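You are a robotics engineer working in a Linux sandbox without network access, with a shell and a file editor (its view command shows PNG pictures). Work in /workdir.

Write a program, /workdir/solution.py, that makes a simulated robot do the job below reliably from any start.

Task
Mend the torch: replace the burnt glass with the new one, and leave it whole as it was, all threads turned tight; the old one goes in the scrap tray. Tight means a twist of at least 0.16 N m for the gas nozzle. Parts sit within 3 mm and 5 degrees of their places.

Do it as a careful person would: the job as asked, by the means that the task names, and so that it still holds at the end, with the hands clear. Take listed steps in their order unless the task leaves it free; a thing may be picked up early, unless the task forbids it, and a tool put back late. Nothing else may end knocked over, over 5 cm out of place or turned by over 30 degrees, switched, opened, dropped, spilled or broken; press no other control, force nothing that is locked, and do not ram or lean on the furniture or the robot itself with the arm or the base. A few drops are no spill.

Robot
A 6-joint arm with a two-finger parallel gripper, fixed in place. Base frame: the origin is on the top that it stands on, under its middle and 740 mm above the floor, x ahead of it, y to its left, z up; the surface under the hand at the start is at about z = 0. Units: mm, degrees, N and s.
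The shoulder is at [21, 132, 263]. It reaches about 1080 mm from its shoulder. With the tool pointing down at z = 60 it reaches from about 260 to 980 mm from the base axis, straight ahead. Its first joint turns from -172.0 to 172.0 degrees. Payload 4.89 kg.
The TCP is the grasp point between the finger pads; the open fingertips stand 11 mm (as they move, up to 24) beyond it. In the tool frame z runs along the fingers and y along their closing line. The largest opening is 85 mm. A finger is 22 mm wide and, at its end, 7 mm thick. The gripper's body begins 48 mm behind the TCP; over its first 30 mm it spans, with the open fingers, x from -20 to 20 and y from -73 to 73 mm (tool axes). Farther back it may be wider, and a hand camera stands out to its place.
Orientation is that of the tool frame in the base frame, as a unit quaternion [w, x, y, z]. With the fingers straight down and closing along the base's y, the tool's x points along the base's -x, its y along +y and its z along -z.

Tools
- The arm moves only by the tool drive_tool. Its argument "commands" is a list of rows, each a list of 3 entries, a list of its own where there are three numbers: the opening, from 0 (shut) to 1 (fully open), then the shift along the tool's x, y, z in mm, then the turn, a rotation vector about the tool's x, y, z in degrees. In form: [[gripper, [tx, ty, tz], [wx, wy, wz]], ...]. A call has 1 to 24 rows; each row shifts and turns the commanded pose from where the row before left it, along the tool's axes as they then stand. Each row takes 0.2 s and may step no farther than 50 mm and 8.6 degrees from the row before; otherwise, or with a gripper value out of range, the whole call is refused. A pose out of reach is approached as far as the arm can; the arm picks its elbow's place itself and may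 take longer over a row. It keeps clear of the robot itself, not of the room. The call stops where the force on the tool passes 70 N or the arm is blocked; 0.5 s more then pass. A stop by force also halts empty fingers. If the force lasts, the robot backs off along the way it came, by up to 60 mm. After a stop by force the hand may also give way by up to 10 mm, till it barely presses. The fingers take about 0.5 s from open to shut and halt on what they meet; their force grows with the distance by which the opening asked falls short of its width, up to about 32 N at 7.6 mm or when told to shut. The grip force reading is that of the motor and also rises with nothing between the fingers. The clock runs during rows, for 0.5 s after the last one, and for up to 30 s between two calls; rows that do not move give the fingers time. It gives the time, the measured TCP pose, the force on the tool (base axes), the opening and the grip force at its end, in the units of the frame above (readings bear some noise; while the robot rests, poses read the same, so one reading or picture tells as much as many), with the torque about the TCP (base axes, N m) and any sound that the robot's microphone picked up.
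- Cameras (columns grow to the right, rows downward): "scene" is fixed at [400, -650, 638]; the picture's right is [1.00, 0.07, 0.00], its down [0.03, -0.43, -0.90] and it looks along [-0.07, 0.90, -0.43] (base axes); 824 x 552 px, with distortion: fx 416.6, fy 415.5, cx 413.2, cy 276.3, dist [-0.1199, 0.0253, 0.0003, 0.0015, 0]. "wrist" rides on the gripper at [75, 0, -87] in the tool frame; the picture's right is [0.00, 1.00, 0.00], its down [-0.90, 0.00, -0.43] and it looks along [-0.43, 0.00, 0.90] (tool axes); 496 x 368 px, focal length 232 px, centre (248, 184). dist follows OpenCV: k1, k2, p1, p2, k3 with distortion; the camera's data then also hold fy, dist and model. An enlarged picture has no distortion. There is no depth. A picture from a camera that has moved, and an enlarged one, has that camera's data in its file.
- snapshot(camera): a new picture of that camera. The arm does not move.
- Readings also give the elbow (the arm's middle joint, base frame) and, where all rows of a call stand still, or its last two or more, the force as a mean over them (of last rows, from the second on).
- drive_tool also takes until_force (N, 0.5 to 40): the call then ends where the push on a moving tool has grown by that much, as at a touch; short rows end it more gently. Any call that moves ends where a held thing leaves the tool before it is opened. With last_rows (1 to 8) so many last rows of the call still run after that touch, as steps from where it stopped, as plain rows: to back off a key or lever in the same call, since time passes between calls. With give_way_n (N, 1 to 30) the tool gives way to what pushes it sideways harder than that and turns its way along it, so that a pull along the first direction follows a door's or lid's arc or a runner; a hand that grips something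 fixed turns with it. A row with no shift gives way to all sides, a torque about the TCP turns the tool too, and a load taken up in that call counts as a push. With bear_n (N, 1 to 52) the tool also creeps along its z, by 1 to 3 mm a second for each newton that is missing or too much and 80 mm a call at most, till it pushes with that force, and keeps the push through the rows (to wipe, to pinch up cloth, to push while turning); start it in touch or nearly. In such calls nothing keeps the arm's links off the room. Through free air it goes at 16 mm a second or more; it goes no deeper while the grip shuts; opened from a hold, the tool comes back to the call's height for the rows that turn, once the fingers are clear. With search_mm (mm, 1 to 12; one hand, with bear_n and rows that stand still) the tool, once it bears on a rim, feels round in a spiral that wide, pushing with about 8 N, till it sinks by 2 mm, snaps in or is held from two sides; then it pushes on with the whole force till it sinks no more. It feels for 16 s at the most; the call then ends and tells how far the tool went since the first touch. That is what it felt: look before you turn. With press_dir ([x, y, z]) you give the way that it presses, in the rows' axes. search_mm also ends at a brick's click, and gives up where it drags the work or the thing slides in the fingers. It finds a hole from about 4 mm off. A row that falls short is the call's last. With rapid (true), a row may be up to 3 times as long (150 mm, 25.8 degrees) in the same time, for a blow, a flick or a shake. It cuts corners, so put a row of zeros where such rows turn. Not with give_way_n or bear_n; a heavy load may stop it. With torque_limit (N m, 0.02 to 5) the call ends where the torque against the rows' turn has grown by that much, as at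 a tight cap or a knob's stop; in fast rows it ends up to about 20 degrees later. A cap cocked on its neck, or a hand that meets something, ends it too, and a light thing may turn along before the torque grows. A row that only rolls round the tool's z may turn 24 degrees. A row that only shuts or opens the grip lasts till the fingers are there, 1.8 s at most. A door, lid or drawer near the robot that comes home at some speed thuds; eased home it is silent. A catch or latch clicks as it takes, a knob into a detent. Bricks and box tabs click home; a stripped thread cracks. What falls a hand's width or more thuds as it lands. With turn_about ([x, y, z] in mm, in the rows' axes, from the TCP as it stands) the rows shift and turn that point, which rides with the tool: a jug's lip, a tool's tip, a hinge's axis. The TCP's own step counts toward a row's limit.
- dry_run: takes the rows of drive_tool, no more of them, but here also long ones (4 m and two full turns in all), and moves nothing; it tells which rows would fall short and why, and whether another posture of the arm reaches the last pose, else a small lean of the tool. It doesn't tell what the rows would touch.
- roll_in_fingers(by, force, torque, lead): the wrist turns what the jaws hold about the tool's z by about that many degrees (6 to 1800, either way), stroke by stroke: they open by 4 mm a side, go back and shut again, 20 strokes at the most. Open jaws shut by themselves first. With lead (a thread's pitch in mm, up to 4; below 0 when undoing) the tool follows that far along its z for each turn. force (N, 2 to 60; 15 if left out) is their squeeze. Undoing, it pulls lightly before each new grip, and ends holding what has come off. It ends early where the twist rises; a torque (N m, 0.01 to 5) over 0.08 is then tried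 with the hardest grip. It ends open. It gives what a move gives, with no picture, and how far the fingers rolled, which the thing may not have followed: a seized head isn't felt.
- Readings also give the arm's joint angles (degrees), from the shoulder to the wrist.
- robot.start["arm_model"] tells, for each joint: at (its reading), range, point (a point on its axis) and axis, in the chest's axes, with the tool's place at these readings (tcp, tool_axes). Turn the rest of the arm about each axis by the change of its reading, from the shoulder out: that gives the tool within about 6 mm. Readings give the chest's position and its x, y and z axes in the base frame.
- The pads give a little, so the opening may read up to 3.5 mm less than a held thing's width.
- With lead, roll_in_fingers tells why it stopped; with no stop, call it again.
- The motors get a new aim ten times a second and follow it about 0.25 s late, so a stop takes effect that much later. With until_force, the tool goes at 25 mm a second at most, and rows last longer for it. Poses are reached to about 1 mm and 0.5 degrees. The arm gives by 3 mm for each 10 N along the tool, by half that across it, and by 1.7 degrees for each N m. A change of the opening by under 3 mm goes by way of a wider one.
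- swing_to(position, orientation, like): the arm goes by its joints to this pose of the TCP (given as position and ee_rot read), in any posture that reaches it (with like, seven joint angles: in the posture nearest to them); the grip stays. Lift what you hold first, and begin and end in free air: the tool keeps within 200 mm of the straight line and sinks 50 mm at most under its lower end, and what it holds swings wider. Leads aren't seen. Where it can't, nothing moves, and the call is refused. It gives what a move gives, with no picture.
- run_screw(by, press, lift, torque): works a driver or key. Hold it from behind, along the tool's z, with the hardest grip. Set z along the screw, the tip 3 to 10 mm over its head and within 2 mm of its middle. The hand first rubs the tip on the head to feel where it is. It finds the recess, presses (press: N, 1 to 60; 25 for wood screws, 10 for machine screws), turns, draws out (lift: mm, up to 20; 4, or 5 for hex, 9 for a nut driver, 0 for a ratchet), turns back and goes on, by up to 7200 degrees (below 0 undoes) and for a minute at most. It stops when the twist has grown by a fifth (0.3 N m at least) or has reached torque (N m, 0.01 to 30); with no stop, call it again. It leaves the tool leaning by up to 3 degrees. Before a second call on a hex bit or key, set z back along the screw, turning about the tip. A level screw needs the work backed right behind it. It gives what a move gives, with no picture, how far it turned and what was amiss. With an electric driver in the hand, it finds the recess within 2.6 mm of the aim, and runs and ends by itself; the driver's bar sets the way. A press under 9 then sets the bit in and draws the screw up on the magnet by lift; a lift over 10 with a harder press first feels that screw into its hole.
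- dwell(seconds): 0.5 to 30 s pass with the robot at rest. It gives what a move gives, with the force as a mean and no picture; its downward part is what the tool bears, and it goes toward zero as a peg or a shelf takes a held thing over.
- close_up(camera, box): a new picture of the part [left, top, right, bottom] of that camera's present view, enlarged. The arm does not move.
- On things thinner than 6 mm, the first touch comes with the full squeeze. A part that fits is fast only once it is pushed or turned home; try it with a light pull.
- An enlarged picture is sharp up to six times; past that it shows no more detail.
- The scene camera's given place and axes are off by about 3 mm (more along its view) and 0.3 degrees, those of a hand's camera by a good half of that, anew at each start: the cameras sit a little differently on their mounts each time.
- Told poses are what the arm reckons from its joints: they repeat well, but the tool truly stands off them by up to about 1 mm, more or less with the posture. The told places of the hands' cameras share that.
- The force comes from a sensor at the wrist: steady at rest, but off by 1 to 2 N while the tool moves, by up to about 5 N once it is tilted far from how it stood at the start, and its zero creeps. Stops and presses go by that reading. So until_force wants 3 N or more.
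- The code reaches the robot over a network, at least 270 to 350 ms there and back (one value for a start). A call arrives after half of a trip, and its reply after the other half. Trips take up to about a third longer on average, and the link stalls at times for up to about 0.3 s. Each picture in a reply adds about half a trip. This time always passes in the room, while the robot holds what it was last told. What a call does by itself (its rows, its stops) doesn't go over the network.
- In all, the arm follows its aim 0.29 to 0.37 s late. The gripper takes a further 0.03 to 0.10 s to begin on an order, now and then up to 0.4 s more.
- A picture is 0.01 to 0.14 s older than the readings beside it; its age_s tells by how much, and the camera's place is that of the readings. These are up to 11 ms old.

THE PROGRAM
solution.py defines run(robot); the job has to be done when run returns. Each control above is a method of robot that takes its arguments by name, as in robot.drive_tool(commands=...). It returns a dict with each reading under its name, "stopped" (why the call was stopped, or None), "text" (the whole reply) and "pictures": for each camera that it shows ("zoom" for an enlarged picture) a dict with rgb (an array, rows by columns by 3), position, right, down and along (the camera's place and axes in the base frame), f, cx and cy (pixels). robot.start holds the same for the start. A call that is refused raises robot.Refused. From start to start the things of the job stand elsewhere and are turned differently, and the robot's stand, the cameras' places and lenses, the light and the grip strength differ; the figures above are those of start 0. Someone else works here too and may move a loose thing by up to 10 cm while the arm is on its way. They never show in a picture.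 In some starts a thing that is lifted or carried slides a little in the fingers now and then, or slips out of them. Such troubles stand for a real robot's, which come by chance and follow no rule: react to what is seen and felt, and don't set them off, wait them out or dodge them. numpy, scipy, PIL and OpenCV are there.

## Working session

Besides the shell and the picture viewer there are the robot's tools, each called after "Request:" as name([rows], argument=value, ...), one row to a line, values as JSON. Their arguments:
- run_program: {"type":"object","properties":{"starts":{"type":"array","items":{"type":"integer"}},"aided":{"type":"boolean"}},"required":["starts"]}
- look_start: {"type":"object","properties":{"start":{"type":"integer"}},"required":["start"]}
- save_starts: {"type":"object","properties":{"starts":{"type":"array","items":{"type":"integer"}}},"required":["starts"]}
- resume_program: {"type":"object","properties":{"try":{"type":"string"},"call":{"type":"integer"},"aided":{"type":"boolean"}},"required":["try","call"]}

Start 0 reads:
time: 0.0
position: [466.9, 260.7, 388.3]
ee_rot: [0.001, -0.001, 1.0, 0.0]
wrist_force: [0.0, 0.0, 0.0]
wrist_torque: [0.0, 0.0, 0.0]
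gripper_width: 85.2
grip_force: 0.1
joint angles: [16.6, -3.2, 0.0, 101.6, 98.4, 90.0, 16.5]
elbow: [35.0, 0.0, 686.8]
chest position: [0.0, -0.0, 263.1]
chest axes: [[1.0, 0.0, 0.0], [0.0, 1.0, 0.0], [0.0, 0.0, 1.0]]
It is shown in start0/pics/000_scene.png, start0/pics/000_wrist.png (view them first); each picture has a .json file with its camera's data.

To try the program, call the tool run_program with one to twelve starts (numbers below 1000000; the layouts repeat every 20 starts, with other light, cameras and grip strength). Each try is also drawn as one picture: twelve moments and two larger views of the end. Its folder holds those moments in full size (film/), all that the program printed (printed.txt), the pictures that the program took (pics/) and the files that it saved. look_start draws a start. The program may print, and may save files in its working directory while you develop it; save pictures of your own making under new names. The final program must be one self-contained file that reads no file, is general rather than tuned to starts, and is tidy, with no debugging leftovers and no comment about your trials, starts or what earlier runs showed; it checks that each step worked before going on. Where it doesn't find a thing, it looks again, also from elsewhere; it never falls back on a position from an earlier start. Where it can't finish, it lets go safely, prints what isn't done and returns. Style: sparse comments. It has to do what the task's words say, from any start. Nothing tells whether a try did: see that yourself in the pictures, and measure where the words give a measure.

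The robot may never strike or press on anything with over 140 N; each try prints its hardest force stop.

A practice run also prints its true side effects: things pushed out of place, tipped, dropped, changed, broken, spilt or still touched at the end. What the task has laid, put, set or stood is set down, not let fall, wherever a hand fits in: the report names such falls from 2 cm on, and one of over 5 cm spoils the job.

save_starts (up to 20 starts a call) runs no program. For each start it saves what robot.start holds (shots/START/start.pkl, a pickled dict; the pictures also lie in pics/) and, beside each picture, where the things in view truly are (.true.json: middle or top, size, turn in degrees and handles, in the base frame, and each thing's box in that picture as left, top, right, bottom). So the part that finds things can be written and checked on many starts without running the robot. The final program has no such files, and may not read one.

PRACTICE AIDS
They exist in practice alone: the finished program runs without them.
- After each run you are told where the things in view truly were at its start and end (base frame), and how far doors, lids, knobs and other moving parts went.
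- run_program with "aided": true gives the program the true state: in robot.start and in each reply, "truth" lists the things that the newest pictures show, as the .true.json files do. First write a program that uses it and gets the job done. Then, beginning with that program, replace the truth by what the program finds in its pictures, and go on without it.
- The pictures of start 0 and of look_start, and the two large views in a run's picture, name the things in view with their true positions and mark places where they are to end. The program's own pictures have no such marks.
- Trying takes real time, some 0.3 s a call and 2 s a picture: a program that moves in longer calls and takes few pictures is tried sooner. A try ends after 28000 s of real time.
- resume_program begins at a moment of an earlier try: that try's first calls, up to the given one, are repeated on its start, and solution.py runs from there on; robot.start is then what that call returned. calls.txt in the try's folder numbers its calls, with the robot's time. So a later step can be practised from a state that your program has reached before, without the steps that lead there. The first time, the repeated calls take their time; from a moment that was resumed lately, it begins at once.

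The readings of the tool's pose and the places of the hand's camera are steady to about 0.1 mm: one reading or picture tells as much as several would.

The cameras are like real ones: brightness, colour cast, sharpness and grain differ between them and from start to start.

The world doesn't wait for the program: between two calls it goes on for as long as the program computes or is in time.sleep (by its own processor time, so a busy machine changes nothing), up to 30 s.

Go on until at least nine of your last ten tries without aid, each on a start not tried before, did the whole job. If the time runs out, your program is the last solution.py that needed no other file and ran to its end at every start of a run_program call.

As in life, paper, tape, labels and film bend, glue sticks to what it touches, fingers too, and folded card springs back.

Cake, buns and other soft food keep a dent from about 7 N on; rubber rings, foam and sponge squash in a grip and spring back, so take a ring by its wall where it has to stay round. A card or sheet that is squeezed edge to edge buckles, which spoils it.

```bash
cd /workdir; ls -laR . | head -50; cat start0/pics/*.json; nproc; free -g; python3 -V
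```

```text
.:
total 16
drwxr-xr-x  4 agent agent 4096 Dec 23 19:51 .
drwxr-xr-x 22 root  root  4096 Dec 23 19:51 ..
drwxr-xr-x  2 agent agent 4096 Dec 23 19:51 pics
drwxr-xr-x  3 agent agent 4096 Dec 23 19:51 start0

./pics:
total 8
drwxr-xr-x 2 agent agent 4096 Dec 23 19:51 .
drwxr-xr-x 4 agent agent 4096 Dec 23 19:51 ..

./start0:
total 12
drwxr-xr-x 3 agent agent 4096 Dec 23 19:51 .
drwxr-xr-x 4 agent agent 4096 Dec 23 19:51 ..
drwxr-xr-x 2 agent agent 4096 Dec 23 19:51 pics

./start0/pics:
total 920
drwxr-xr-x 2 agent agent   4096 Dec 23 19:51 .
drwxr-xr-x 3 agent agent   4096 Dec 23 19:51 ..
-rw-r--r-- 1 agent agent    272 Jan  1  1970 000_scene.json
-rw-r--r-- 1 agent agent 667560 Jan  1  1970 000_scene.png
-rw-r--r-- 1 agent agent    194 Jan  1  1970 000_wrist.json
-rw-r--r-- 1 agent agent 256153 Jan  1  1970 000_wrist.png
{"position": [400.0, -650.0, 638.0], "right": [0.9973, 0.0734, 0.0], "down": [0.0318, -0.4327, -0.901], "along": [-0.0661, 0.8985, -0.4339], "f": 416.6, "cx": 413.2, "cy": 276.3, "fy": 415.5, "dist": [-0.1199, 0.0253, 0.0003, 0.0015, 0], "model": "radial", "age_s": 0.129}{"position": [391.5, 258.9, 475.3], "right": [-0.0018, 1.0, -0.0022], "down": [0.9021, 0.0025, 0.4316], "along": [0.4316, -0.0013, -0.9021], "f": 231.8, "cx": 248.0, "cy": 184.0, "age_s": 0.136}2
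               total        used        free      shared  buff/cache   available
Mem:               3           0           3           0           0           3
Swap:              0           0           0
Python 3.13.15
```

View /workdir/start0/pics/000_scene.png

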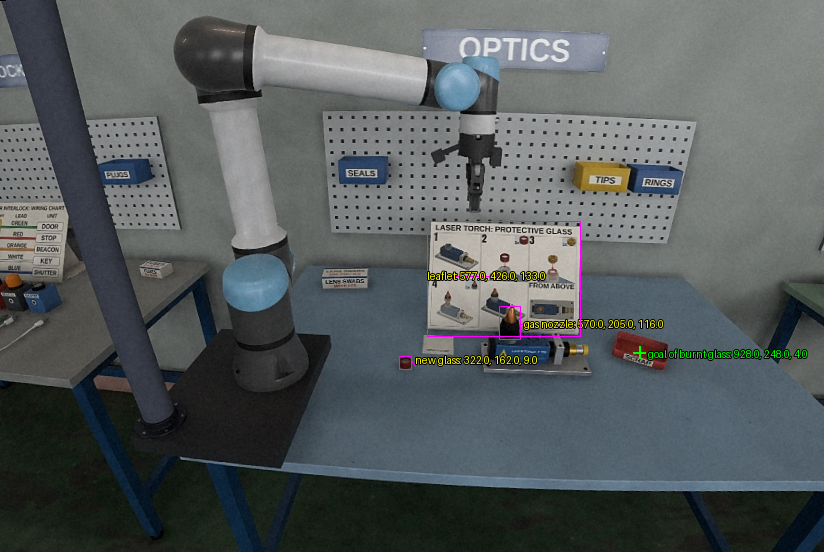

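View /workdir/start0/pics/000_wrist.png

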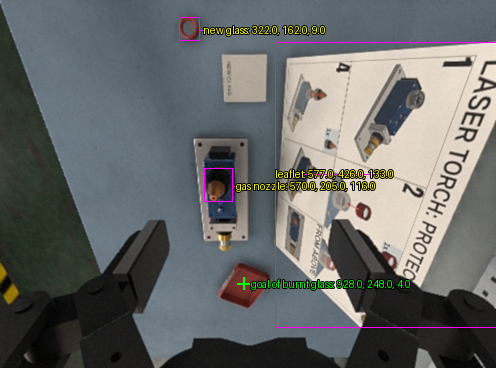

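Request:
save_starts(starts=[0,1,2,3,4,5,6,7,8,9,10,11,12,13,14,15,16,17,18,19])

```text
shots/0: start.pkl, pics/000_scene.true.json, pics/000_wrist.true.json
shots/1: start.pkl, pics/000_scene.true.json, pics/000_wrist.true.json
shots/2: start.pkl, pics/000_scene.true.json, pics/000_wrist.true.json
shots/3: start.pkl, pics/000_scene.true.json, pics/000_wrist.true.json
shots/4: start.pkl, pics/000_scene.true.json, pics/000_wrist.true.json
shots/5: start.pkl, pics/000_scene.true.json, pics/000_wrist.true.json
shots/6: start.pkl, pics/000_scene.true.json, pics/000_wrist.true.json
shots/7: start.pkl, pics/000_scene.true.json, pics/000_wrist.true.json
shots/8: start.pkl, pics/000_scene.true.json, pics/000_wrist.true.json
shots/9: start.pkl, pics/000_scene.true.json, pics/000_wrist.true.json
shots/10: start.pkl, pics/000_scene.true.json, pics/000_wrist.true.json
shots/11: start.pkl, pics/000_scene.true.json, pics/000_wrist.true.json
shots/12: start.pkl, pics/000_scene.true.json, pics/000_wrist.true.json
shots/13: start.pkl, pics/000_scene.true.json, pics/000_wrist.true.json
shots/14: start.pkl, pics/000_scene.true.json, pics/000_wrist.true.json
shots/15: start.pkl, pics/000_scene.true.json, pics/000_wrist.true.json
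shots/16: start.pkl, pics/000_scene.true.json, pics/000_wrist.true.json
shots/17: start.pkl, pics/000_scene.true.json, pics/000_wrist.true.json
shots/18: start.pkl, pics/000_scene.true.json, pics/000_wrist.true.json
shots/19: start.pkl, pics/000_scene.true.json, pics/000_wrist.true.json
```

```bash
cd /workdir; cat > solution.py <<'E'
import numpy as np
from PIL import Image
def run(robot):
    s=robot.start
    print({k:v for k,v in s.items() if k!='pictures'})
    r=robot.close_up(camera='scene',box=[420,210,590,345])
    print(r['text'])
    print({k:v for k,v in r['pictures']['zoom'].items() if k!='rgb'}, r['pictures']['zoom']['rgb'].shape)
    r=robot.close_up(camera='scene',box=[470,290,610,385])
    r=robot.close_up(camera='scene',box=[380,320,470,385])
    r=robot.close_up(camera='wrist',box=[160,0,280,110])
    print({k:v for k,v in r['pictures']['zoom'].items() if k!='rgb'}, r['pictures']['zoom']['rgb'].shape)
    r=robot.close_up(camera='wrist',box=[160,130,280,310])
    r=robot.close_up(camera='wrist',box=[270,40,496,330])
E
```

```text
(no output)
```

Request:
run_program(starts=[0], aided=true)

```text
start 0: the program ran to its end; ended at 3 s after 6 calls; force stops 0; side effects: none; picture: runs/002_start0/film.png
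truly, at the start (base frame, mm): new glass middle [322.0, 162.0, 9.0], turned -28.0 degrees; gas nozzle middle [570.0, 205.0, 116.0], turned 0.0 degrees; scrap top [928.0, 248.0, 4.0], turned -28.0 degrees; leaflet middle [577.0, 426.0, 133.0], turned 0.0 degrees
truly, at the end (base frame, mm): new glass middle [322.0, 162.0, 9.0], turned -28.0 degrees; gas nozzle middle [570.0, 205.0, 116.0], turned 0.0 degrees; scrap top [928.0, 248.0, 4.0], turned -28.0 degrees; leaflet middle [577.0, 426.0, 133.0], turned 0.0 degrees
: None, 'text': 'time: 0.0\nposition: [466.9, 260.7, 388.3]\nee_rot: [0.001, -0.001, 1.0, 0.0]\nwrist_force: [0.0, 0.0, 0.0]\nwrist_torque: [0.0, 0.0, 0.0]\ngripper_width: 85.2\ngrip_force: 0.1\njoint angles: [16.6, -3.2, 0.0, 101.6, 98.4, 90.0, 16.5]\nelbow: [35.0, 0.0, 686.8]\nchest position: [0.0, -0.0, 263.1]\nchest axes: [[1.0, 0.0, 0.0], [0.0, 1.0, 0.0], [0.0, 0.0, 1.0]]', 'time': 0.0, 'position': [466.9, 260.7, 388.3], 'ee_rot': [0.001, -0.001, 1.0, 0.0], 'wrist_force': [0.0, 0.0, 0.0], 'wrist_torque': [0.0, 0.0, 0.0], 'gripper_width': 85.2, 'grip_force': 0.1, 'joint angles': [16.6, -3.2, 0.0, 101.6, 98.4, 90.0, 16.5], 'elbow': [35.0, 0.0, 686.8], 'chest position': [0.0, -0.0, 263.1], 'chest axes': [[1.0, 0.0, 0.0], [0.0, 1.0, 0.0], [0.0, 0.0, 1.0]], 'truth': [{'name': 'new glass', 'centre': [322.0, 162.0, 9.0], 'size': [30.0, 30.0, 18.0], 'yaw': -28.0, 'tilt': 0, 'foot_top_z': [0.0, 18.0]}, {'name': 'gas nozzle', 'centre': [570.0, 205.0, 116.0], 'size': [48.0, 48.0, 72.0], 'yaw': 0.0, 'tilt': 0, 'foot_top_z': [80.0, 152.0]}, {'name': 'scrap', 'top': [928.0, 248.0, 4.0], 'size': [124.0, 94.0], 'yaw': -28.0}, {'name': 'leaflet', 'centre': [577.0, 426.0, 133.0], 'size': [420.0, 193.0, 265.0], 'yaw': 0.0, 'tilt': 0, 'foot_top_z': [0.0, 265.0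]}], 'arm_model': {'at': [16.57, -3.2, 0.0, 101.58, 98.44, 90.04, 16.49], 'range': [[-170.0, 170.0], [-95.0, 112.0], [0.0, 0.0], [2.0, 164.0], [-66.0, 273.0], [-170.0, 170.0], [-175.0, 175.0]], 'point': [[60.0, 0.0, 0.0], [20.7, 132.3, 0.0], [20.7, 132.3, 0.0], [35.3, 0.0, 424.4], [407.0, 110.5, 367.2], [370.8, 232.3, 367.2], [466.7, 260.7, 267.3]], 'axis': [[0.0, 0.0, 1.0], [-0.2851, 0.9585, 0.0], [0.0, 0.0, 0.0], [-0.2851, 0.9585, 0.0], [0.2851, -0.9585, 0.0], [-0.9585, -0.2851, -0.0009], [0.0011, -0.0004, -1.0]], 'slides': [False, False, False, False, False, False, False], 'tcp': [466.9, 260.7, 125.3], 'tool_axes': [[-1.0, -0.0014, -0.0011], [-0.0014, 1.0, -0.0004], [0.0011, -0.0004, -1.0]]}}
3.96 times; it has an f, cx and cy of its own
{'position': array([ 400., -650.,  638.]), 'right': array([0.9973, 0.0734, 0.    ]), 'down': array([ 0.0318, -0.4327, -0.901 ]), 'along': array([-0.0661,  0.8985, -0.4339]), 'f': 1651.4, 'cx': 39.8, 'cy': 269.7, 'age_s': 0.129} (549, 824, 3)
{'position': array([391.5, 258.9, 475.3]), 'right': array([-0.0017,  1.    , -0.0022]), 'down': array([0.9021, 0.0025, 0.4316]), 'along': array([ 0.4316, -0.0013, -0.9021]), 'f': 775.5, 'cx': 341.7, 'cy': 615.6, 'age_s': 0.132} (368, 496, 3)
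```

```bash
cd /workdir; ls -R runs | head -40; cat runs/002_start0/calls.txt; for i in $(seq 0 19); do python3 -c "
import json,pickle
t=json.load(open('shots/$i/pics/000_scene.true.json'))
s=pickle.load(open('shots/$i/start.pkl','rb'))
print($i,s['position'],s['ee_rot'],s['joint angles'],s['pictures']['scene']['position'])
for o in (t if isinstance(t,list) else t['things']): print('    ',{k:v for k,v in o.items()})
"; done
```

```text
runs:
002_start0

runs/002_start0:
calls.txt
film
film.png
pics
printed.txt
solution.py

runs/002_start0/film:
00_0s.png
01_0s.png
02_0s.png
03_0s.png
04_0s.png
05_0s.png
06_3s.png
07_3s.png
08_3s.png
09_3s.png
10_3s.png
11_3s.png

runs/002_start0/pics:
000_scene.json
000_scene.png
000_wrist.json
000_wrist.png
001_zoom.json
001_zoom.png
002_zoom.json
002_zoom.png
003_zoom.json
003_zoom.png
004_zoom.json
004_zoom.png
005_zoom.json
005_zoom.png
1 0.2 s close_up
2 0.7 s close_up
3 1.2 s close_up
4 1.7 s close_up
5 2.2 s close_up
6 2.7 s close_up
0 [466.9, 260.7, 388.3] [0.001, -0.001, 1.0, 0.0] [16.6, -3.2, 0.0, 101.6, 98.4, 90.0, 16.5] [ 400. -650.  638.]
     {'name': 'new glass', 'centre': [322.0, 162.0, 9.0], 'size': [30.0, 30.0, 18.0], 'yaw': -28.0, 'tilt': 0, 'foot_top_z': [0.0, 18.0], 'box': [399, 356, 411, 369]}
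     {'name': 'gas nozzle', 'centre': [570.0, 205.0, 116.0], 'size': [48.0, 48.0, 72.0], 'yaw': 0.0, 'tilt': 0, 'foot_top_z': [80.0, 152.0], 'box': [499, 306, 520, 339]}
     {'name': 'scrap', 'top': [928.0, 248.0, 4.0], 'size': [124.0, 94.0], 'yaw': -28.0}
     {'name': 'leaflet', 'centre': [577.0, 426.0, 133.0], 'size': [420.0, 193.0, 265.0], 'yaw': 0.0, 'tilt': 0, 'foot_top_z': [0.0, 265.0], 'box': [427, 221, 580, 336]}
1 [535.2, 229.5, 349.3] [0.0, 0.0, 1.0, 0.0] [11.1, 4.1, 0.0, 100.1, 104.2, 90.0, 11.1] [ 220.  -500.   638.1]
     {'name': 'new glass', 'centre': [367.0, 184.0, 9.0], 'size': [30.0, 30.0, 18.0], 'yaw': -123.0, 'tilt': 0, 'foot_top_z': [0.0, 18.0], 'box': [312, 359, 327, 375]}
     {'name': 'gas nozzle', 'centre': [470.0, 205.0, 116.0], 'size': [48.0, 48.0, 72.0], 'yaw': 0.0, 'tilt': 0, 'foot_top_z': [80.0, 152.0], 'box': [346, 294, 368, 329]}
     {'name': 'scrap', 'top': [786.0, 230.0, 4.0], 'size': [124.0, 94.0], 'yaw': -27.0}
     {'name': 'leaflet', 'centre': [410.0, 539.0, 133.0], 'size': [420.0, 193.0, 265.0], 'yaw': -11.0, 'tilt': 0, 'foot_top_z': [0.0, 265.0], 'box': [198, 185, 375, 322]}
     {'name': 'scrap tray', 'centre': [786.0, 230.0, 13.0], 'size': [130.0, 100.0, 25.0], 'yaw': -27.0, 'tilt': 0, 'foot_top_z': [0.0, 25.0], 'box': [441, 288, 494, 317]}
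2 [248.8, 464.7, 350.8] [0.0, 0.001, 1.0, 0.0] [52.4, 0.4, 0.0, 103.7, 104.1, 90.0, 52.5] [400.  500.  638.1]
     {'name': 'new glass', 'centre': [625.0, 67.0, 9.0], 'size': [30.0, 30.0, 18.0], 'yaw': -172.0, 'tilt': 0, 'foot_top_z': [0.0, 18.0], 'box': [211, 364, 231, 385]}
     {'name': 'gas nozzle', 'centre': [470.0, 205.0, 116.0], 'size': [48.0, 48.0, 72.0], 'yaw': 0.0, 'tilt': 0, 'foot_top_z': [80.0, 152.0], 'box': [288, 378, 324, 419]}
     {'name': 'scrap', 'top': [774.0, 171.0, 4.0], 'size': [124.0, 94.0], 'yaw': -17.0}
     {'name': 'leaflet', 'centre': [372.0, 504.0, 133.0], 'size': [420.0, 193.0, 265.0], 'yaw': -12.0, 'tilt': 0, 'foot_top_z': [0.0, 265.0], 'box': [252, 508, 642, 573]}
     {'name': 'swab carton', 'centre': [-20.0, 590.0, 23.0], 'size': [150.0, 70.0, 45.0], 'yaw': 7.0, 'tilt': 0, 'foot_top_z': [0.0, 45.0], 'box': [661, 504, 793, 568]}
3 [535.9, -59.2, 412.4] [0.0, 0.0, 1.0, 0.0] [-23.3, -4.1, 0.0, 98.8, 94.7, 90.0, -23.3] [  50.  -650.   798.1]
     {'name': 'new glass', 'centre': [545.0, 106.0, 9.0], 'size': [30.0, 30.0, 18.0], 'yaw': 9.0, 'tilt': 0, 'foot_top_z': [0.0, 18.0], 'box': [526, 378, 539, 391]}
     {'name': 'gas nozzle', 'centre': [520.0, 205.0, 116.0], 'size': [48.0, 48.0, 72.0], 'yaw': 0.0, 'tilt': 0, 'foot_top_z': [80.0, 152.0], 'box': [502, 316, 521, 346]}
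     {'name': 'scrap', 'top': [844.0, 223.0, 4.0], 'size': [124.0, 94.0], 'yaw': -13.0}
4 [511.0, -46.6, 436.0] [0.0, 0.0, 1.0, 0.0] [-23.1, -7.9, 0.0, 98.8, 90.8, 90.0, -23.1] [ 400.  -500.   638.1]
     {'name': 'new glass', 'centre': [305.0, 134.0, 9.0], 'size': [30.0, 30.0, 18.0], 'yaw': -101.0, 'tilt': 0, 'foot_top_z': [0.0, 18.0], 'box': [237, 379, 255, 398]}
     {'name': 'gas nozzle', 'centre': [570.0, 255.0, 116.0], 'size': [48.0, 48.0, 72.0], 'yaw': 0.0, 'tilt': 0, 'foot_top_z': [80.0, 152.0], 'box': [356, 260, 381, 298]}
     {'name': 'scrap', 'top': [890.0, 303.0, 4.0], 'size': [124.0, 94.0], 'yaw': 33.0}
5 [546.6, -79.3, 400.4] [0.0, 0.0, 1.0, 0.0] [-25.0, -2.0, 0.0, 98.6, 96.6, 90.0, -25.0] [ 220. -650.  798.]
     {'name': 'new glass', 'centre': [484.0, 0.0, 9.0], 'size': [30.0, 30.0, 18.0], 'yaw': -106.0, 'tilt': 0, 'foot_top_z': [0.0, 18.0], 'box': [599, 432, 616, 449]}
     {'name': 'gas nozzle', 'centre': [470.0, 155.0, 116.0], 'size': [48.0, 48.0, 72.0], 'yaw': 0.0, 'tilt': 0, 'foot_top_z': [80.0, 152.0], 'box': [594, 341, 618, 374]}
     {'name': 'scrap', 'top': [746.0, 335.0, 4.0], 'size': [124.0, 94.0], 'yaw': 0.0}
6 [349.4, 267.0, 393.5] [0.0, 0.0, 1.0, 0.0] [22.7, -16.4, 0.0, 111.5, 95.1, 89.9, 22.7] [ 220. -650.  638.]
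     {'name': 'new glass', 'centre': [298.0, 332.0, 9.0], 'size': [30.0, 30.0, 18.0], 'yaw': -41.0, 'tilt': 0, 'foot_top_z': [0.0, 18.0], 'box': [88, 503, 107, 521]}
     {'name': 'gas nozzle', 'centre': [470.0, 155.0, 116.0], 'size': [48.0, 48.0, 72.0], 'yaw': 0.0, 'tilt': 0, 'foot_top_z': [80.0, 152.0], 'box': [184, 454, 211, 493]}
     {'name': 'scrap', 'top': [779.0, 284.0, 4.0], 'size': [124.0, 94.0], 'yaw': -18.0}
     {'name': 'leaflet', 'centre': [492.0, 495.0, 133.0], 'size': [420.0, 193.0, 265.0], 'yaw': 6.0, 'tilt': 0, 'foot_top_z': [0.0, 265.0], 'box': [55, 341, 249, 518]}
7 [422.6, 450.9, 333.0] [0.0, 0.001, 1.0, 0.0] [37.8, 11.5, 0.0, 93.9, 105.5, 90.0, 37.9] [ 220.  -500.   638.1]
     {'name': 'new glass', 'centre': [213.0, 299.0, 13.0], 'size': [30.0, 30.0, 18.0], 'yaw': -54.0, 'tilt': 0, 'foot_top_z': [4.0, 22.0], 'box': [192, 418, 209, 434]}
     {'name': 'gas nozzle', 'centre': [420.0, 255.0, 116.0], 'size': [48.0, 48.0, 72.0], 'yaw': 0.0, 'tilt': 0, 'foot_top_z': [80.0, 152.0], 'box': [279, 351, 302, 387]}
     {'name': 'scrap', 'top': [745.0, 198.0, 4.0], 'size': [124.0, 94.0], 'yaw': -11.0}
     {'name': 'leaflet', 'centre': [341.0, 535.0, 133.0], 'size': [420.0, 193.0, 265.0], 'yaw': 14.0, 'tilt': 0, 'foot_top_z': [0.0, 265.0], 'box': [120, 248, 314, 420]}
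8 [527.1, 191.0, 437.4] [0.001, 0.001, 1.0, 0.0] [6.8, -0.8, 0.0, 92.0, 91.4, 90.0, 6.9] [  50.  -650.   638.1]
     {'name': 'new glass', 'centre': [438.0, 397.0, 9.0], 'size': [30.0, 30.0, 18.0], 'yaw': 56.0, 'tilt': 0, 'foot_top_z': [0.0, 18.0], 'box': [262, 367, 276, 380]}
     {'name': 'gas nozzle', 'centre': [570.0, 255.0, 116.0], 'size': [48.0, 48.0, 72.0], 'yaw': 0.0, 'tilt': 0, 'foot_top_z': [80.0, 152.0], 'box': [331, 326, 352, 359]}
     {'name': 'scrap', 'top': [901.0, 369.0, 4.0], 'size': [124.0, 94.0], 'yaw': 30.0}
9 [300.1, 323.9, 365.3] [0.0, 0.0, 1.0, 0.0] [34.0, -14.4, 0.0, 114.3, 99.9, 90.0, 34.1] [ 400. -650.  638.]
     {'name': 'new glass', 'centre': [508.0, 60.0, 9.0], 'size': [30.0, 30.0, 18.0], 'yaw': 119.0, 'tilt': 0, 'foot_top_z': [0.0, 18.0], 'box': [512, 347, 526, 361]}
     {'name': 'gas nozzle', 'centre': [420.0, 255.0, 116.0], 'size': [48.0, 48.0, 72.0], 'yaw': 0.0, 'tilt': 0, 'foot_top_z': [80.0, 152.0], 'box': [481, 260, 500, 289]}
     {'name': 'scrap', 'top': [723.0, 338.0, 4.0], 'size': [124.0, 94.0], 'yaw': -6.0}
     {'name': 'leaflet', 'centre': [344.0, 536.0, 133.0], 'size': [420.0, 193.0, 265.0], 'yaw': -11.0, 'tilt': 0, 'foot_top_z': [0.0, 265.0], 'box': [405, 174, 545, 284]}
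10 [419.5, -120.4, 331.1] [0.0, 0.0, 1.0, 0.0] [-39.2, -17.2, 0.0, 121.3, 104.2, 90.0, -39.2] [220.  650.  798.1]
     {'name': 'new glass', 'centre': [405.0, 332.0, 9.0], 'size': [30.0, 30.0, 18.0], 'yaw': -40.0, 'tilt': 0, 'foot_top_z': [0.0, 18.0], 'box': [335, 468, 352, 488]}
     {'name': 'gas nozzle', 'centre': [520.0, 255.0, 116.0], 'size': [48.0, 48.0, 72.0], 'yaw': 0.0, 'tilt': 0, 'foot_top_z': [80.0, 152.0], 'box': [278, 394, 306, 428]}
     {'name': 'scrap', 'top': [843.0, 254.0, 4.0], 'size': [124.0, 94.0], 'yaw': 31.0}
11 [496.1, 5.8, 353.4] [0.0, 0.0, 1.0, 0.0] [-17.1, -9.1, 0.0, 112.0, 102.9, 90.0, -17.1] [  50. -500.  638.]
     {'name': 'new glass', 'centre': [884.0, -181.0, 9.0], 'size': [30.0, 30.0, 18.0], 'yaw': 162.0, 'tilt': 0, 'foot_top_z': [0.0, 18.0], 'box': [637, 265, 654, 280]}
     {'name': 'gas nozzle', 'centre': [630.0, -255.0, 116.0], 'size': [48.0, 48.0, 72.0], 'yaw': 180.0, 'tilt': 0, 'foot_top_z': [80.0, 152.0], 'box': [596, 286, 630, 330]}
     {'name': 'scrap', 'top': [321.0, -288.0, 4.0], 'size': [124.0, 94.0], 'yaw': -179.0}
12 [348.0, 435.2, 329.7] [0.003, -0.001, 1.0, -0.002] [41.8, 4.0, 0.0, 103.1, 107.2, 90.3, 41.7] [ 220.  -500.   638.1]
     {'name': 'new glass', 'centre': [549.0, 399.0, 9.0], 'size': [30.0, 30.0, 18.0], 'yaw': -83.0, 'tilt': 0, 'foot_top_z': [0.0, 18.0], 'box': [446, 210, 457, 221]}
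     {'name': 'gas nozzle', 'centre': [570.0, 255.0, 116.0], 'size': [48.0, 48.0, 72.0], 'yaw': 0.0, 'tilt': 0, 'foot_top_z': [80.0, 152.0], 'box': [469, 197, 489, 227]}
     {'name': 'scrap', 'top': [865.0, 406.0, 4.0], 'size': [124.0, 94.0], 'yaw': -17.0}
     {'name': 'leaflet', 'centre': [513.0, 576.0, 133.0], 'size': [420.0, 193.0, 265.0], 'yaw': -1.0, 'tilt': 0, 'foot_top_z': [0.0, 265.0], 'box': [350, 99, 496, 214]}
13 [613.6, 83.5, 387.0] [0.0, 0.0, 1.0, -0.001] [-5.2, 7.5, 0.0, 90.6, 98.2, 90.1, -5.3] [  50. -500.  638.]
     {'name': 'new glass', 'centre': [428.0, -300.0, 9.0], 'size': [30.0, 30.0, 18.0], 'yaw': 128.0, 'tilt': 0, 'foot_top_z': [0.0, 18.0], 'box': [281, 434, 299, 454]}
     {'name': 'gas nozzle', 'centre': [583.0, -223.0, 116.0], 'size': [48.0, 48.0, 72.0], 'yaw': -45.0, 'tilt': 0, 'foot_top_z': [80.0, 152.0], 'box': [245, 331, 271, 367]}
     {'name': 'scrap', 'top': [794.0, -413.0, 4.0], 'size': [124.0, 94.0], 'yaw': -47.0}
     {'name': 'leaflet', 'centre': [661.0, 14.0, 133.0], 'size': [420.0, 193.0, 265.0], 'yaw': -39.0, 'tilt': 0, 'foot_top_z': [0.0, 265.0], 'box': [10, 223, 277, 455]}
14 [594.3, -204.6, 431.2] [0.0, 0.001, 1.0, 0.0] [-34.5, 8.7, 0.0, 82.7, 91.4, 90.0, -34.4] [ 220. -650.  798.]
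     {'name': 'new glass', 'centre': [257.0, 294.0, 9.0], 'size': [30.0, 30.0, 18.0], 'yaw': -49.0, 'tilt': 0, 'foot_top_z': [0.0, 18.0], 'box': [408, 312, 417, 322]}
     {'name': 'gas nozzle', 'centre': [370.0, 155.0, 116.0], 'size': [48.0, 48.0, 72.0], 'yaw': 0.0, 'tilt': 0, 'foot_top_z': [80.0, 152.0], 'box': [444, 307, 461, 333]}
     {'name': 'scrap', 'top': [660.0, 85.0, 4.0], 'size': [124.0, 94.0], 'yaw': -31.0}
15 [-266.0, -728.8, 437.0] [0.0, 0.0, 1.0, 0.0] [-123.8, 48.7, 0.0, 21.1, 69.8, 90.0, -123.8] [ 220. -500.  798.]
     {'name': 'new glass', 'centre': [278.0, -259.0, 9.0], 'size': [30.0, 30.0, 18.0], 'yaw': 49.0, 'tilt': 0, 'foot_top_z': [0.0, 18.0], 'box': [512, 451, 529, 467]}
     {'name': 'gas nozzle', 'centre': [255.0, -570.0, 116.0], 'size': [48.0, 48.0, 72.0], 'yaw': -90.0, 'tilt': 0, 'foot_top_z': [80.0, 152.0], 'box': [363, 466, 389, 494]}
     {'name': 'scrap', 'top': [278.0, -924.0, 4.0], 'size': [124.0, 94.0], 'yaw': -91.0}
16 [414.1, 307.1, 334.6] [-0.001, 0.0, 1.0, 0.0] [24.3, -3.6, 0.0, 109.9, 106.3, 90.0, 24.3] [ 220. -500.  638.]
     {'name': 'new glass', 'centre': [305.0, 173.0, 12.0], 'size': [30.0, 30.0, 18.0], 'yaw': -173.0, 'tilt': 13, 'foot_top_z': [0.0, 25.0], 'box': [156, 402, 177, 421]}
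     {'name': 'gas nozzle', 'centre': [520.0, 105.0, 116.0], 'size': [48.0, 48.0, 72.0], 'yaw': 0.0, 'tilt': 0, 'foot_top_z': [80.0, 152.0], 'box': [255, 314, 281, 351]}
     {'name': 'scrap', 'top': [796.0, 250.0, 4.0], 'size': [124.0, 94.0], 'yaw': -6.0}
     {'name': 'leaflet', 'centre': [593.0, 464.0, 133.0], 'size': [420.0, 193.0, 265.0], 'yaw': -9.0, 'tilt': 0, 'foot_top_z': [0.0, 265.0], 'box': [98, 178, 303, 349]}
17 [591.8, -212.5, 351.3] [0.0, 0.0, 1.0, 0.0] [-35.3, 10.1, 0.0, 92.9, 103.0, 90.0, -35.3] [  50. -650.  798.]
     {'name': 'new glass', 'centre': [471.0, 27.0, 9.0], 'size': [30.0, 30.0, 18.0], 'yaw': 103.0, 'tilt': 0, 'foot_top_z': [0.0, 18.0], 'box': [543, 267, 556, 279]}
     {'name': 'gas nozzle', 'centre': [520.0, 205.0, 116.0], 'size': [48.0, 48.0, 72.0], 'yaw': 0.0, 'tilt': 0, 'foot_top_z': [80.0, 152.0], 'box': [545, 188, 564, 216]}
     {'name': 'scrap', 'top': [823.0, 259.0, 4.0], 'size': [124.0, 94.0], 'yaw': 3.0}
18 [582.1, -202.1, 429.5] [0.0, 0.001, 1.0, 0.0] [-35.0, 7.0, 0.0, 84.9, 91.9, 90.0, -35.0] [ 220. -500.  798.]
     {'name': 'new glass', 'centre': [505.0, 80.0, 9.0], 'size': [30.0, 30.0, 18.0], 'yaw': -111.0, 'tilt': 0, 'foot_top_z': [0.0, 18.0], 'box': [143, 454, 162, 473]}
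     {'name': 'gas nozzle', 'centre': [570.0, 205.0, 116.0], 'size': [48.0, 48.0, 72.0], 'yaw': 0.0, 'tilt': 0, 'foot_top_z': [80.0, 152.0], 'box': [86, 387, 118, 421]}
     {'name': 'scrap', 'top': [915.0, 293.0, 4.0], 'size': [124.0, 94.0], 'yaw': 7.0}
19 [-42.3, -558.5, 399.3] [0.0, 0.0, 1.0, 0.0] [-114.0, 8.4, 0.0, 87.8, 96.2, 90.0, -114.0] [ 400.  -650.   798.1]
     {'name': 'new glass', 'centre': [181.0, -888.0, 9.0], 'size': [30.0, 30.0, 18.0], 'yaw': 41.0, 'tilt': 0, 'foot_top_z': [0.0, 18.0], 'box': [245, 389, 263, 405]}
     {'name': 'gas nozzle', 'centre': [245.0, -630.0, 116.0], 'size': [48.0, 48.0, 72.0], 'yaw': 90.0, 'tilt': 0, 'foot_top_z': [80.0, 152.0], 'box': [361, 329, 389, 358]}
     {'name': 'scrap', 'top': [292.0, -303.0, 4.0], 'size': [124.0, 94.0], 'yaw': 104.0}
     {'name': 'leaflet', 'centre': [-102.0, -505.0, 133.0], 'size': [420.0, 193.0, 265.0], 'yaw': 72.0, 'tilt': 0, 'foot_top_z': [0.0, 265.0], 'box': [199, 79, 440, 261]}
```

View /workdir/runs/002_start0/pics/001_zoom.png

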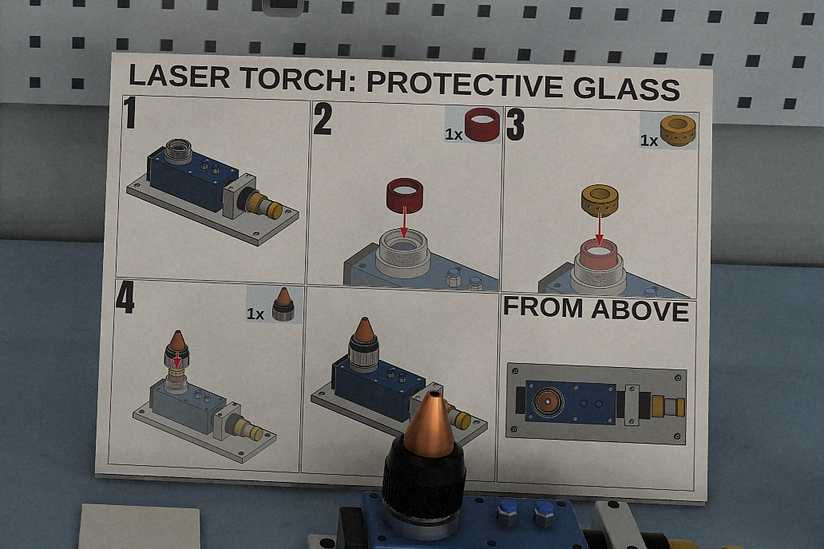

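View /workdir/runs/002_start0/pics/002_zoom.png

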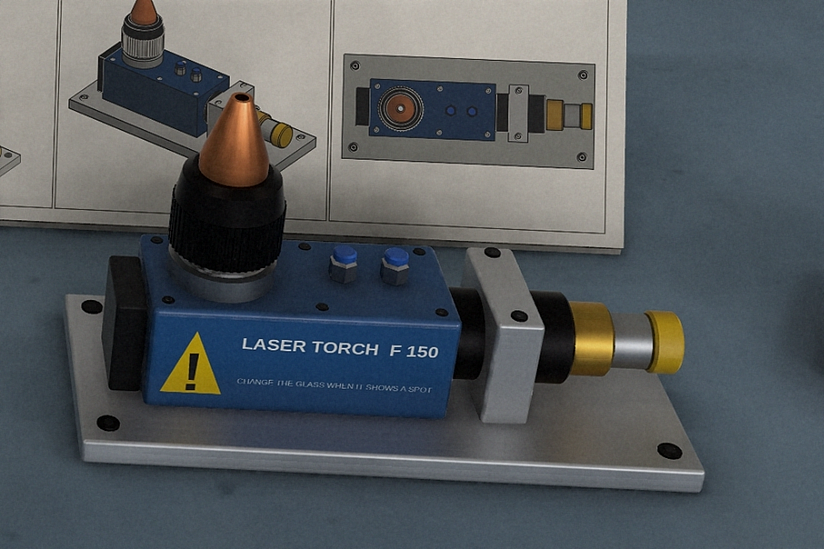

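View /workdir/runs/002_start0/pics/003_zoom.png

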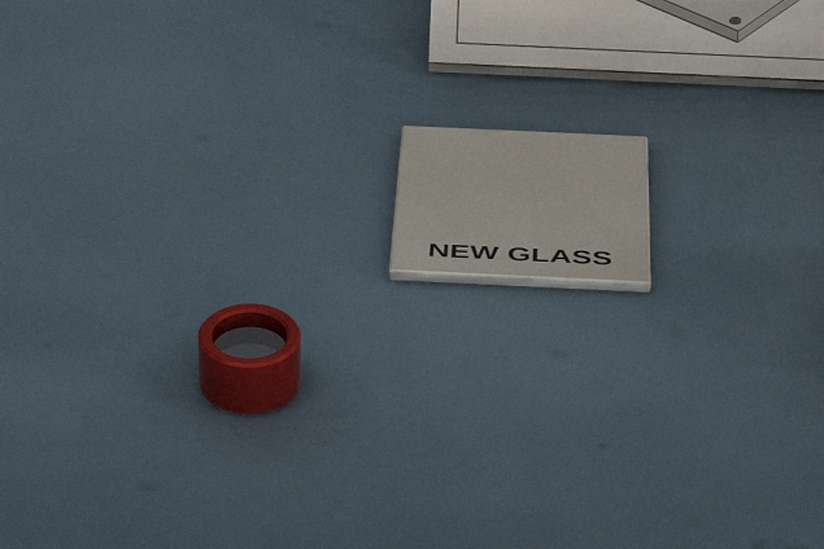

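View /workdir/runs/002_start0/film.png

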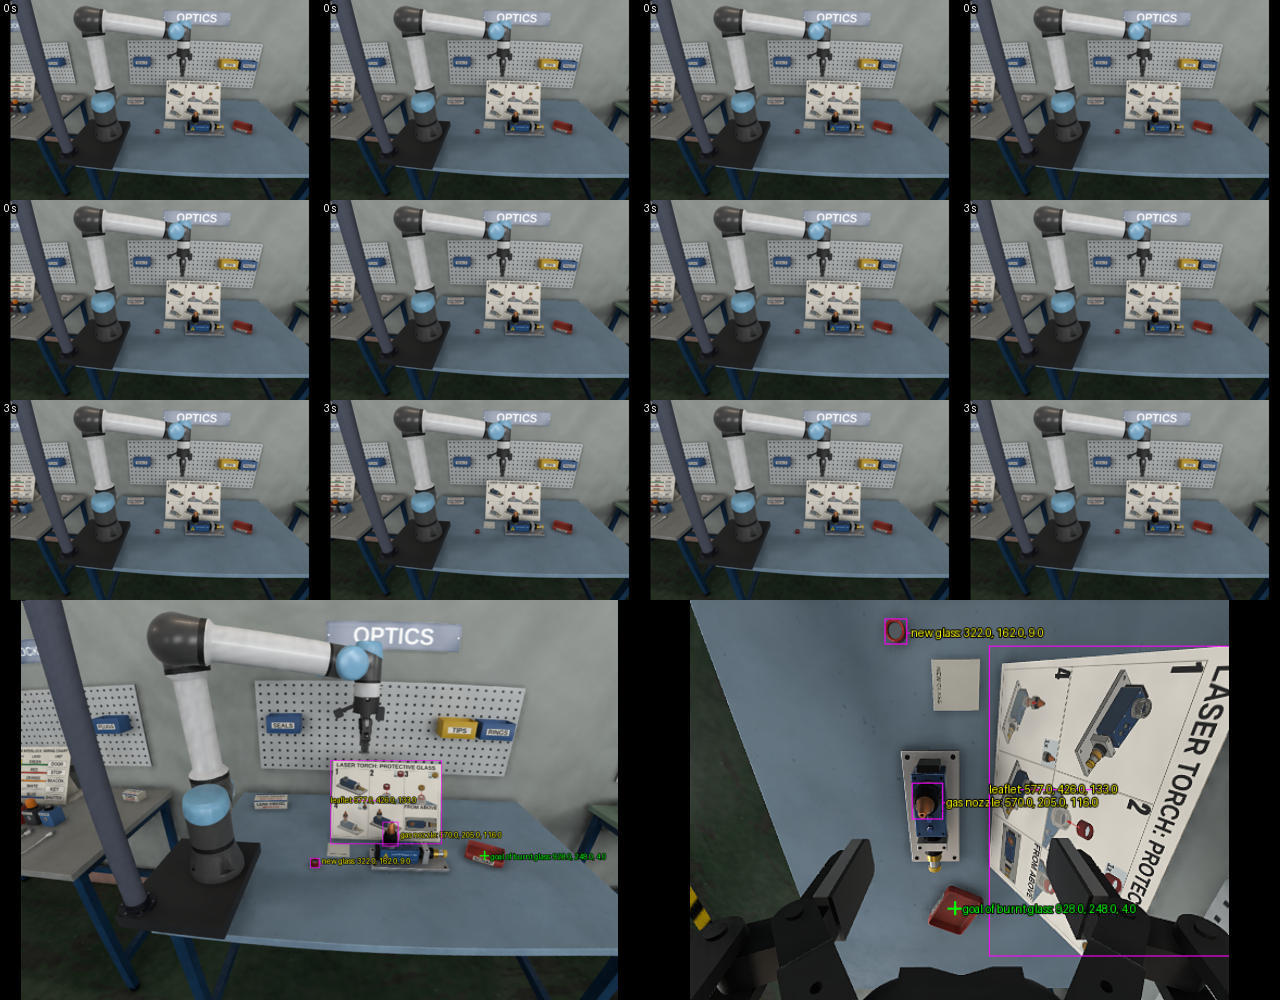

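```bash
cd /workdir; mkdir -p v; cat > mont.py <<'E'
import sys
from PIL import Image, ImageDraw
def mont(files,out,cols,scale=1.0,labels=None):
    ims=[Image.open(f).convert('RGB') if isinstance(f,str) else Image.fromarray(f) for f in files]
    w=int(max(i.width for i in ims)*scale);h=int(max(i.height for i in ims)*scale)
    rows=(len(ims)+cols-1)//cols
    M=Image.new('RGB',(w*cols,h*rows))
    for k,i in enumerate(ims):
        i=i.resize((int(i.width*scale),int(i.height*scale)),Image.LANCZOS)
        ImageDraw.Draw(i).text((3,3),str(labels[k]) if labels else (files[k][-32:] if isinstance(files[k],str) else str(k)),fill=(255,255,0))
        M.paste(i,((k%cols)*w,(k//cols)*h))
    M.save(out)
if __name__=='__main__':
    mont(sys.argv[4:],sys.argv[1],int(sys.argv[2]),float(sys.argv[3]))
E
python3 mont.py v/s1.png 3 0.75 $(for i in $(seq 1 9); do echo shots/$i/pics/000_scene.png; done)
python3 mont.py v/s2.png 3 0.75 $(for i in $(seq 10 19); do echo shots/$i/pics/000_scene.png; done)
python3 mont.py v/w.png 5 0.7 $(for i in $(seq 0 19); do echo shots/$i/pics/000_wrist.png; done)
```

```text
(no output)
```

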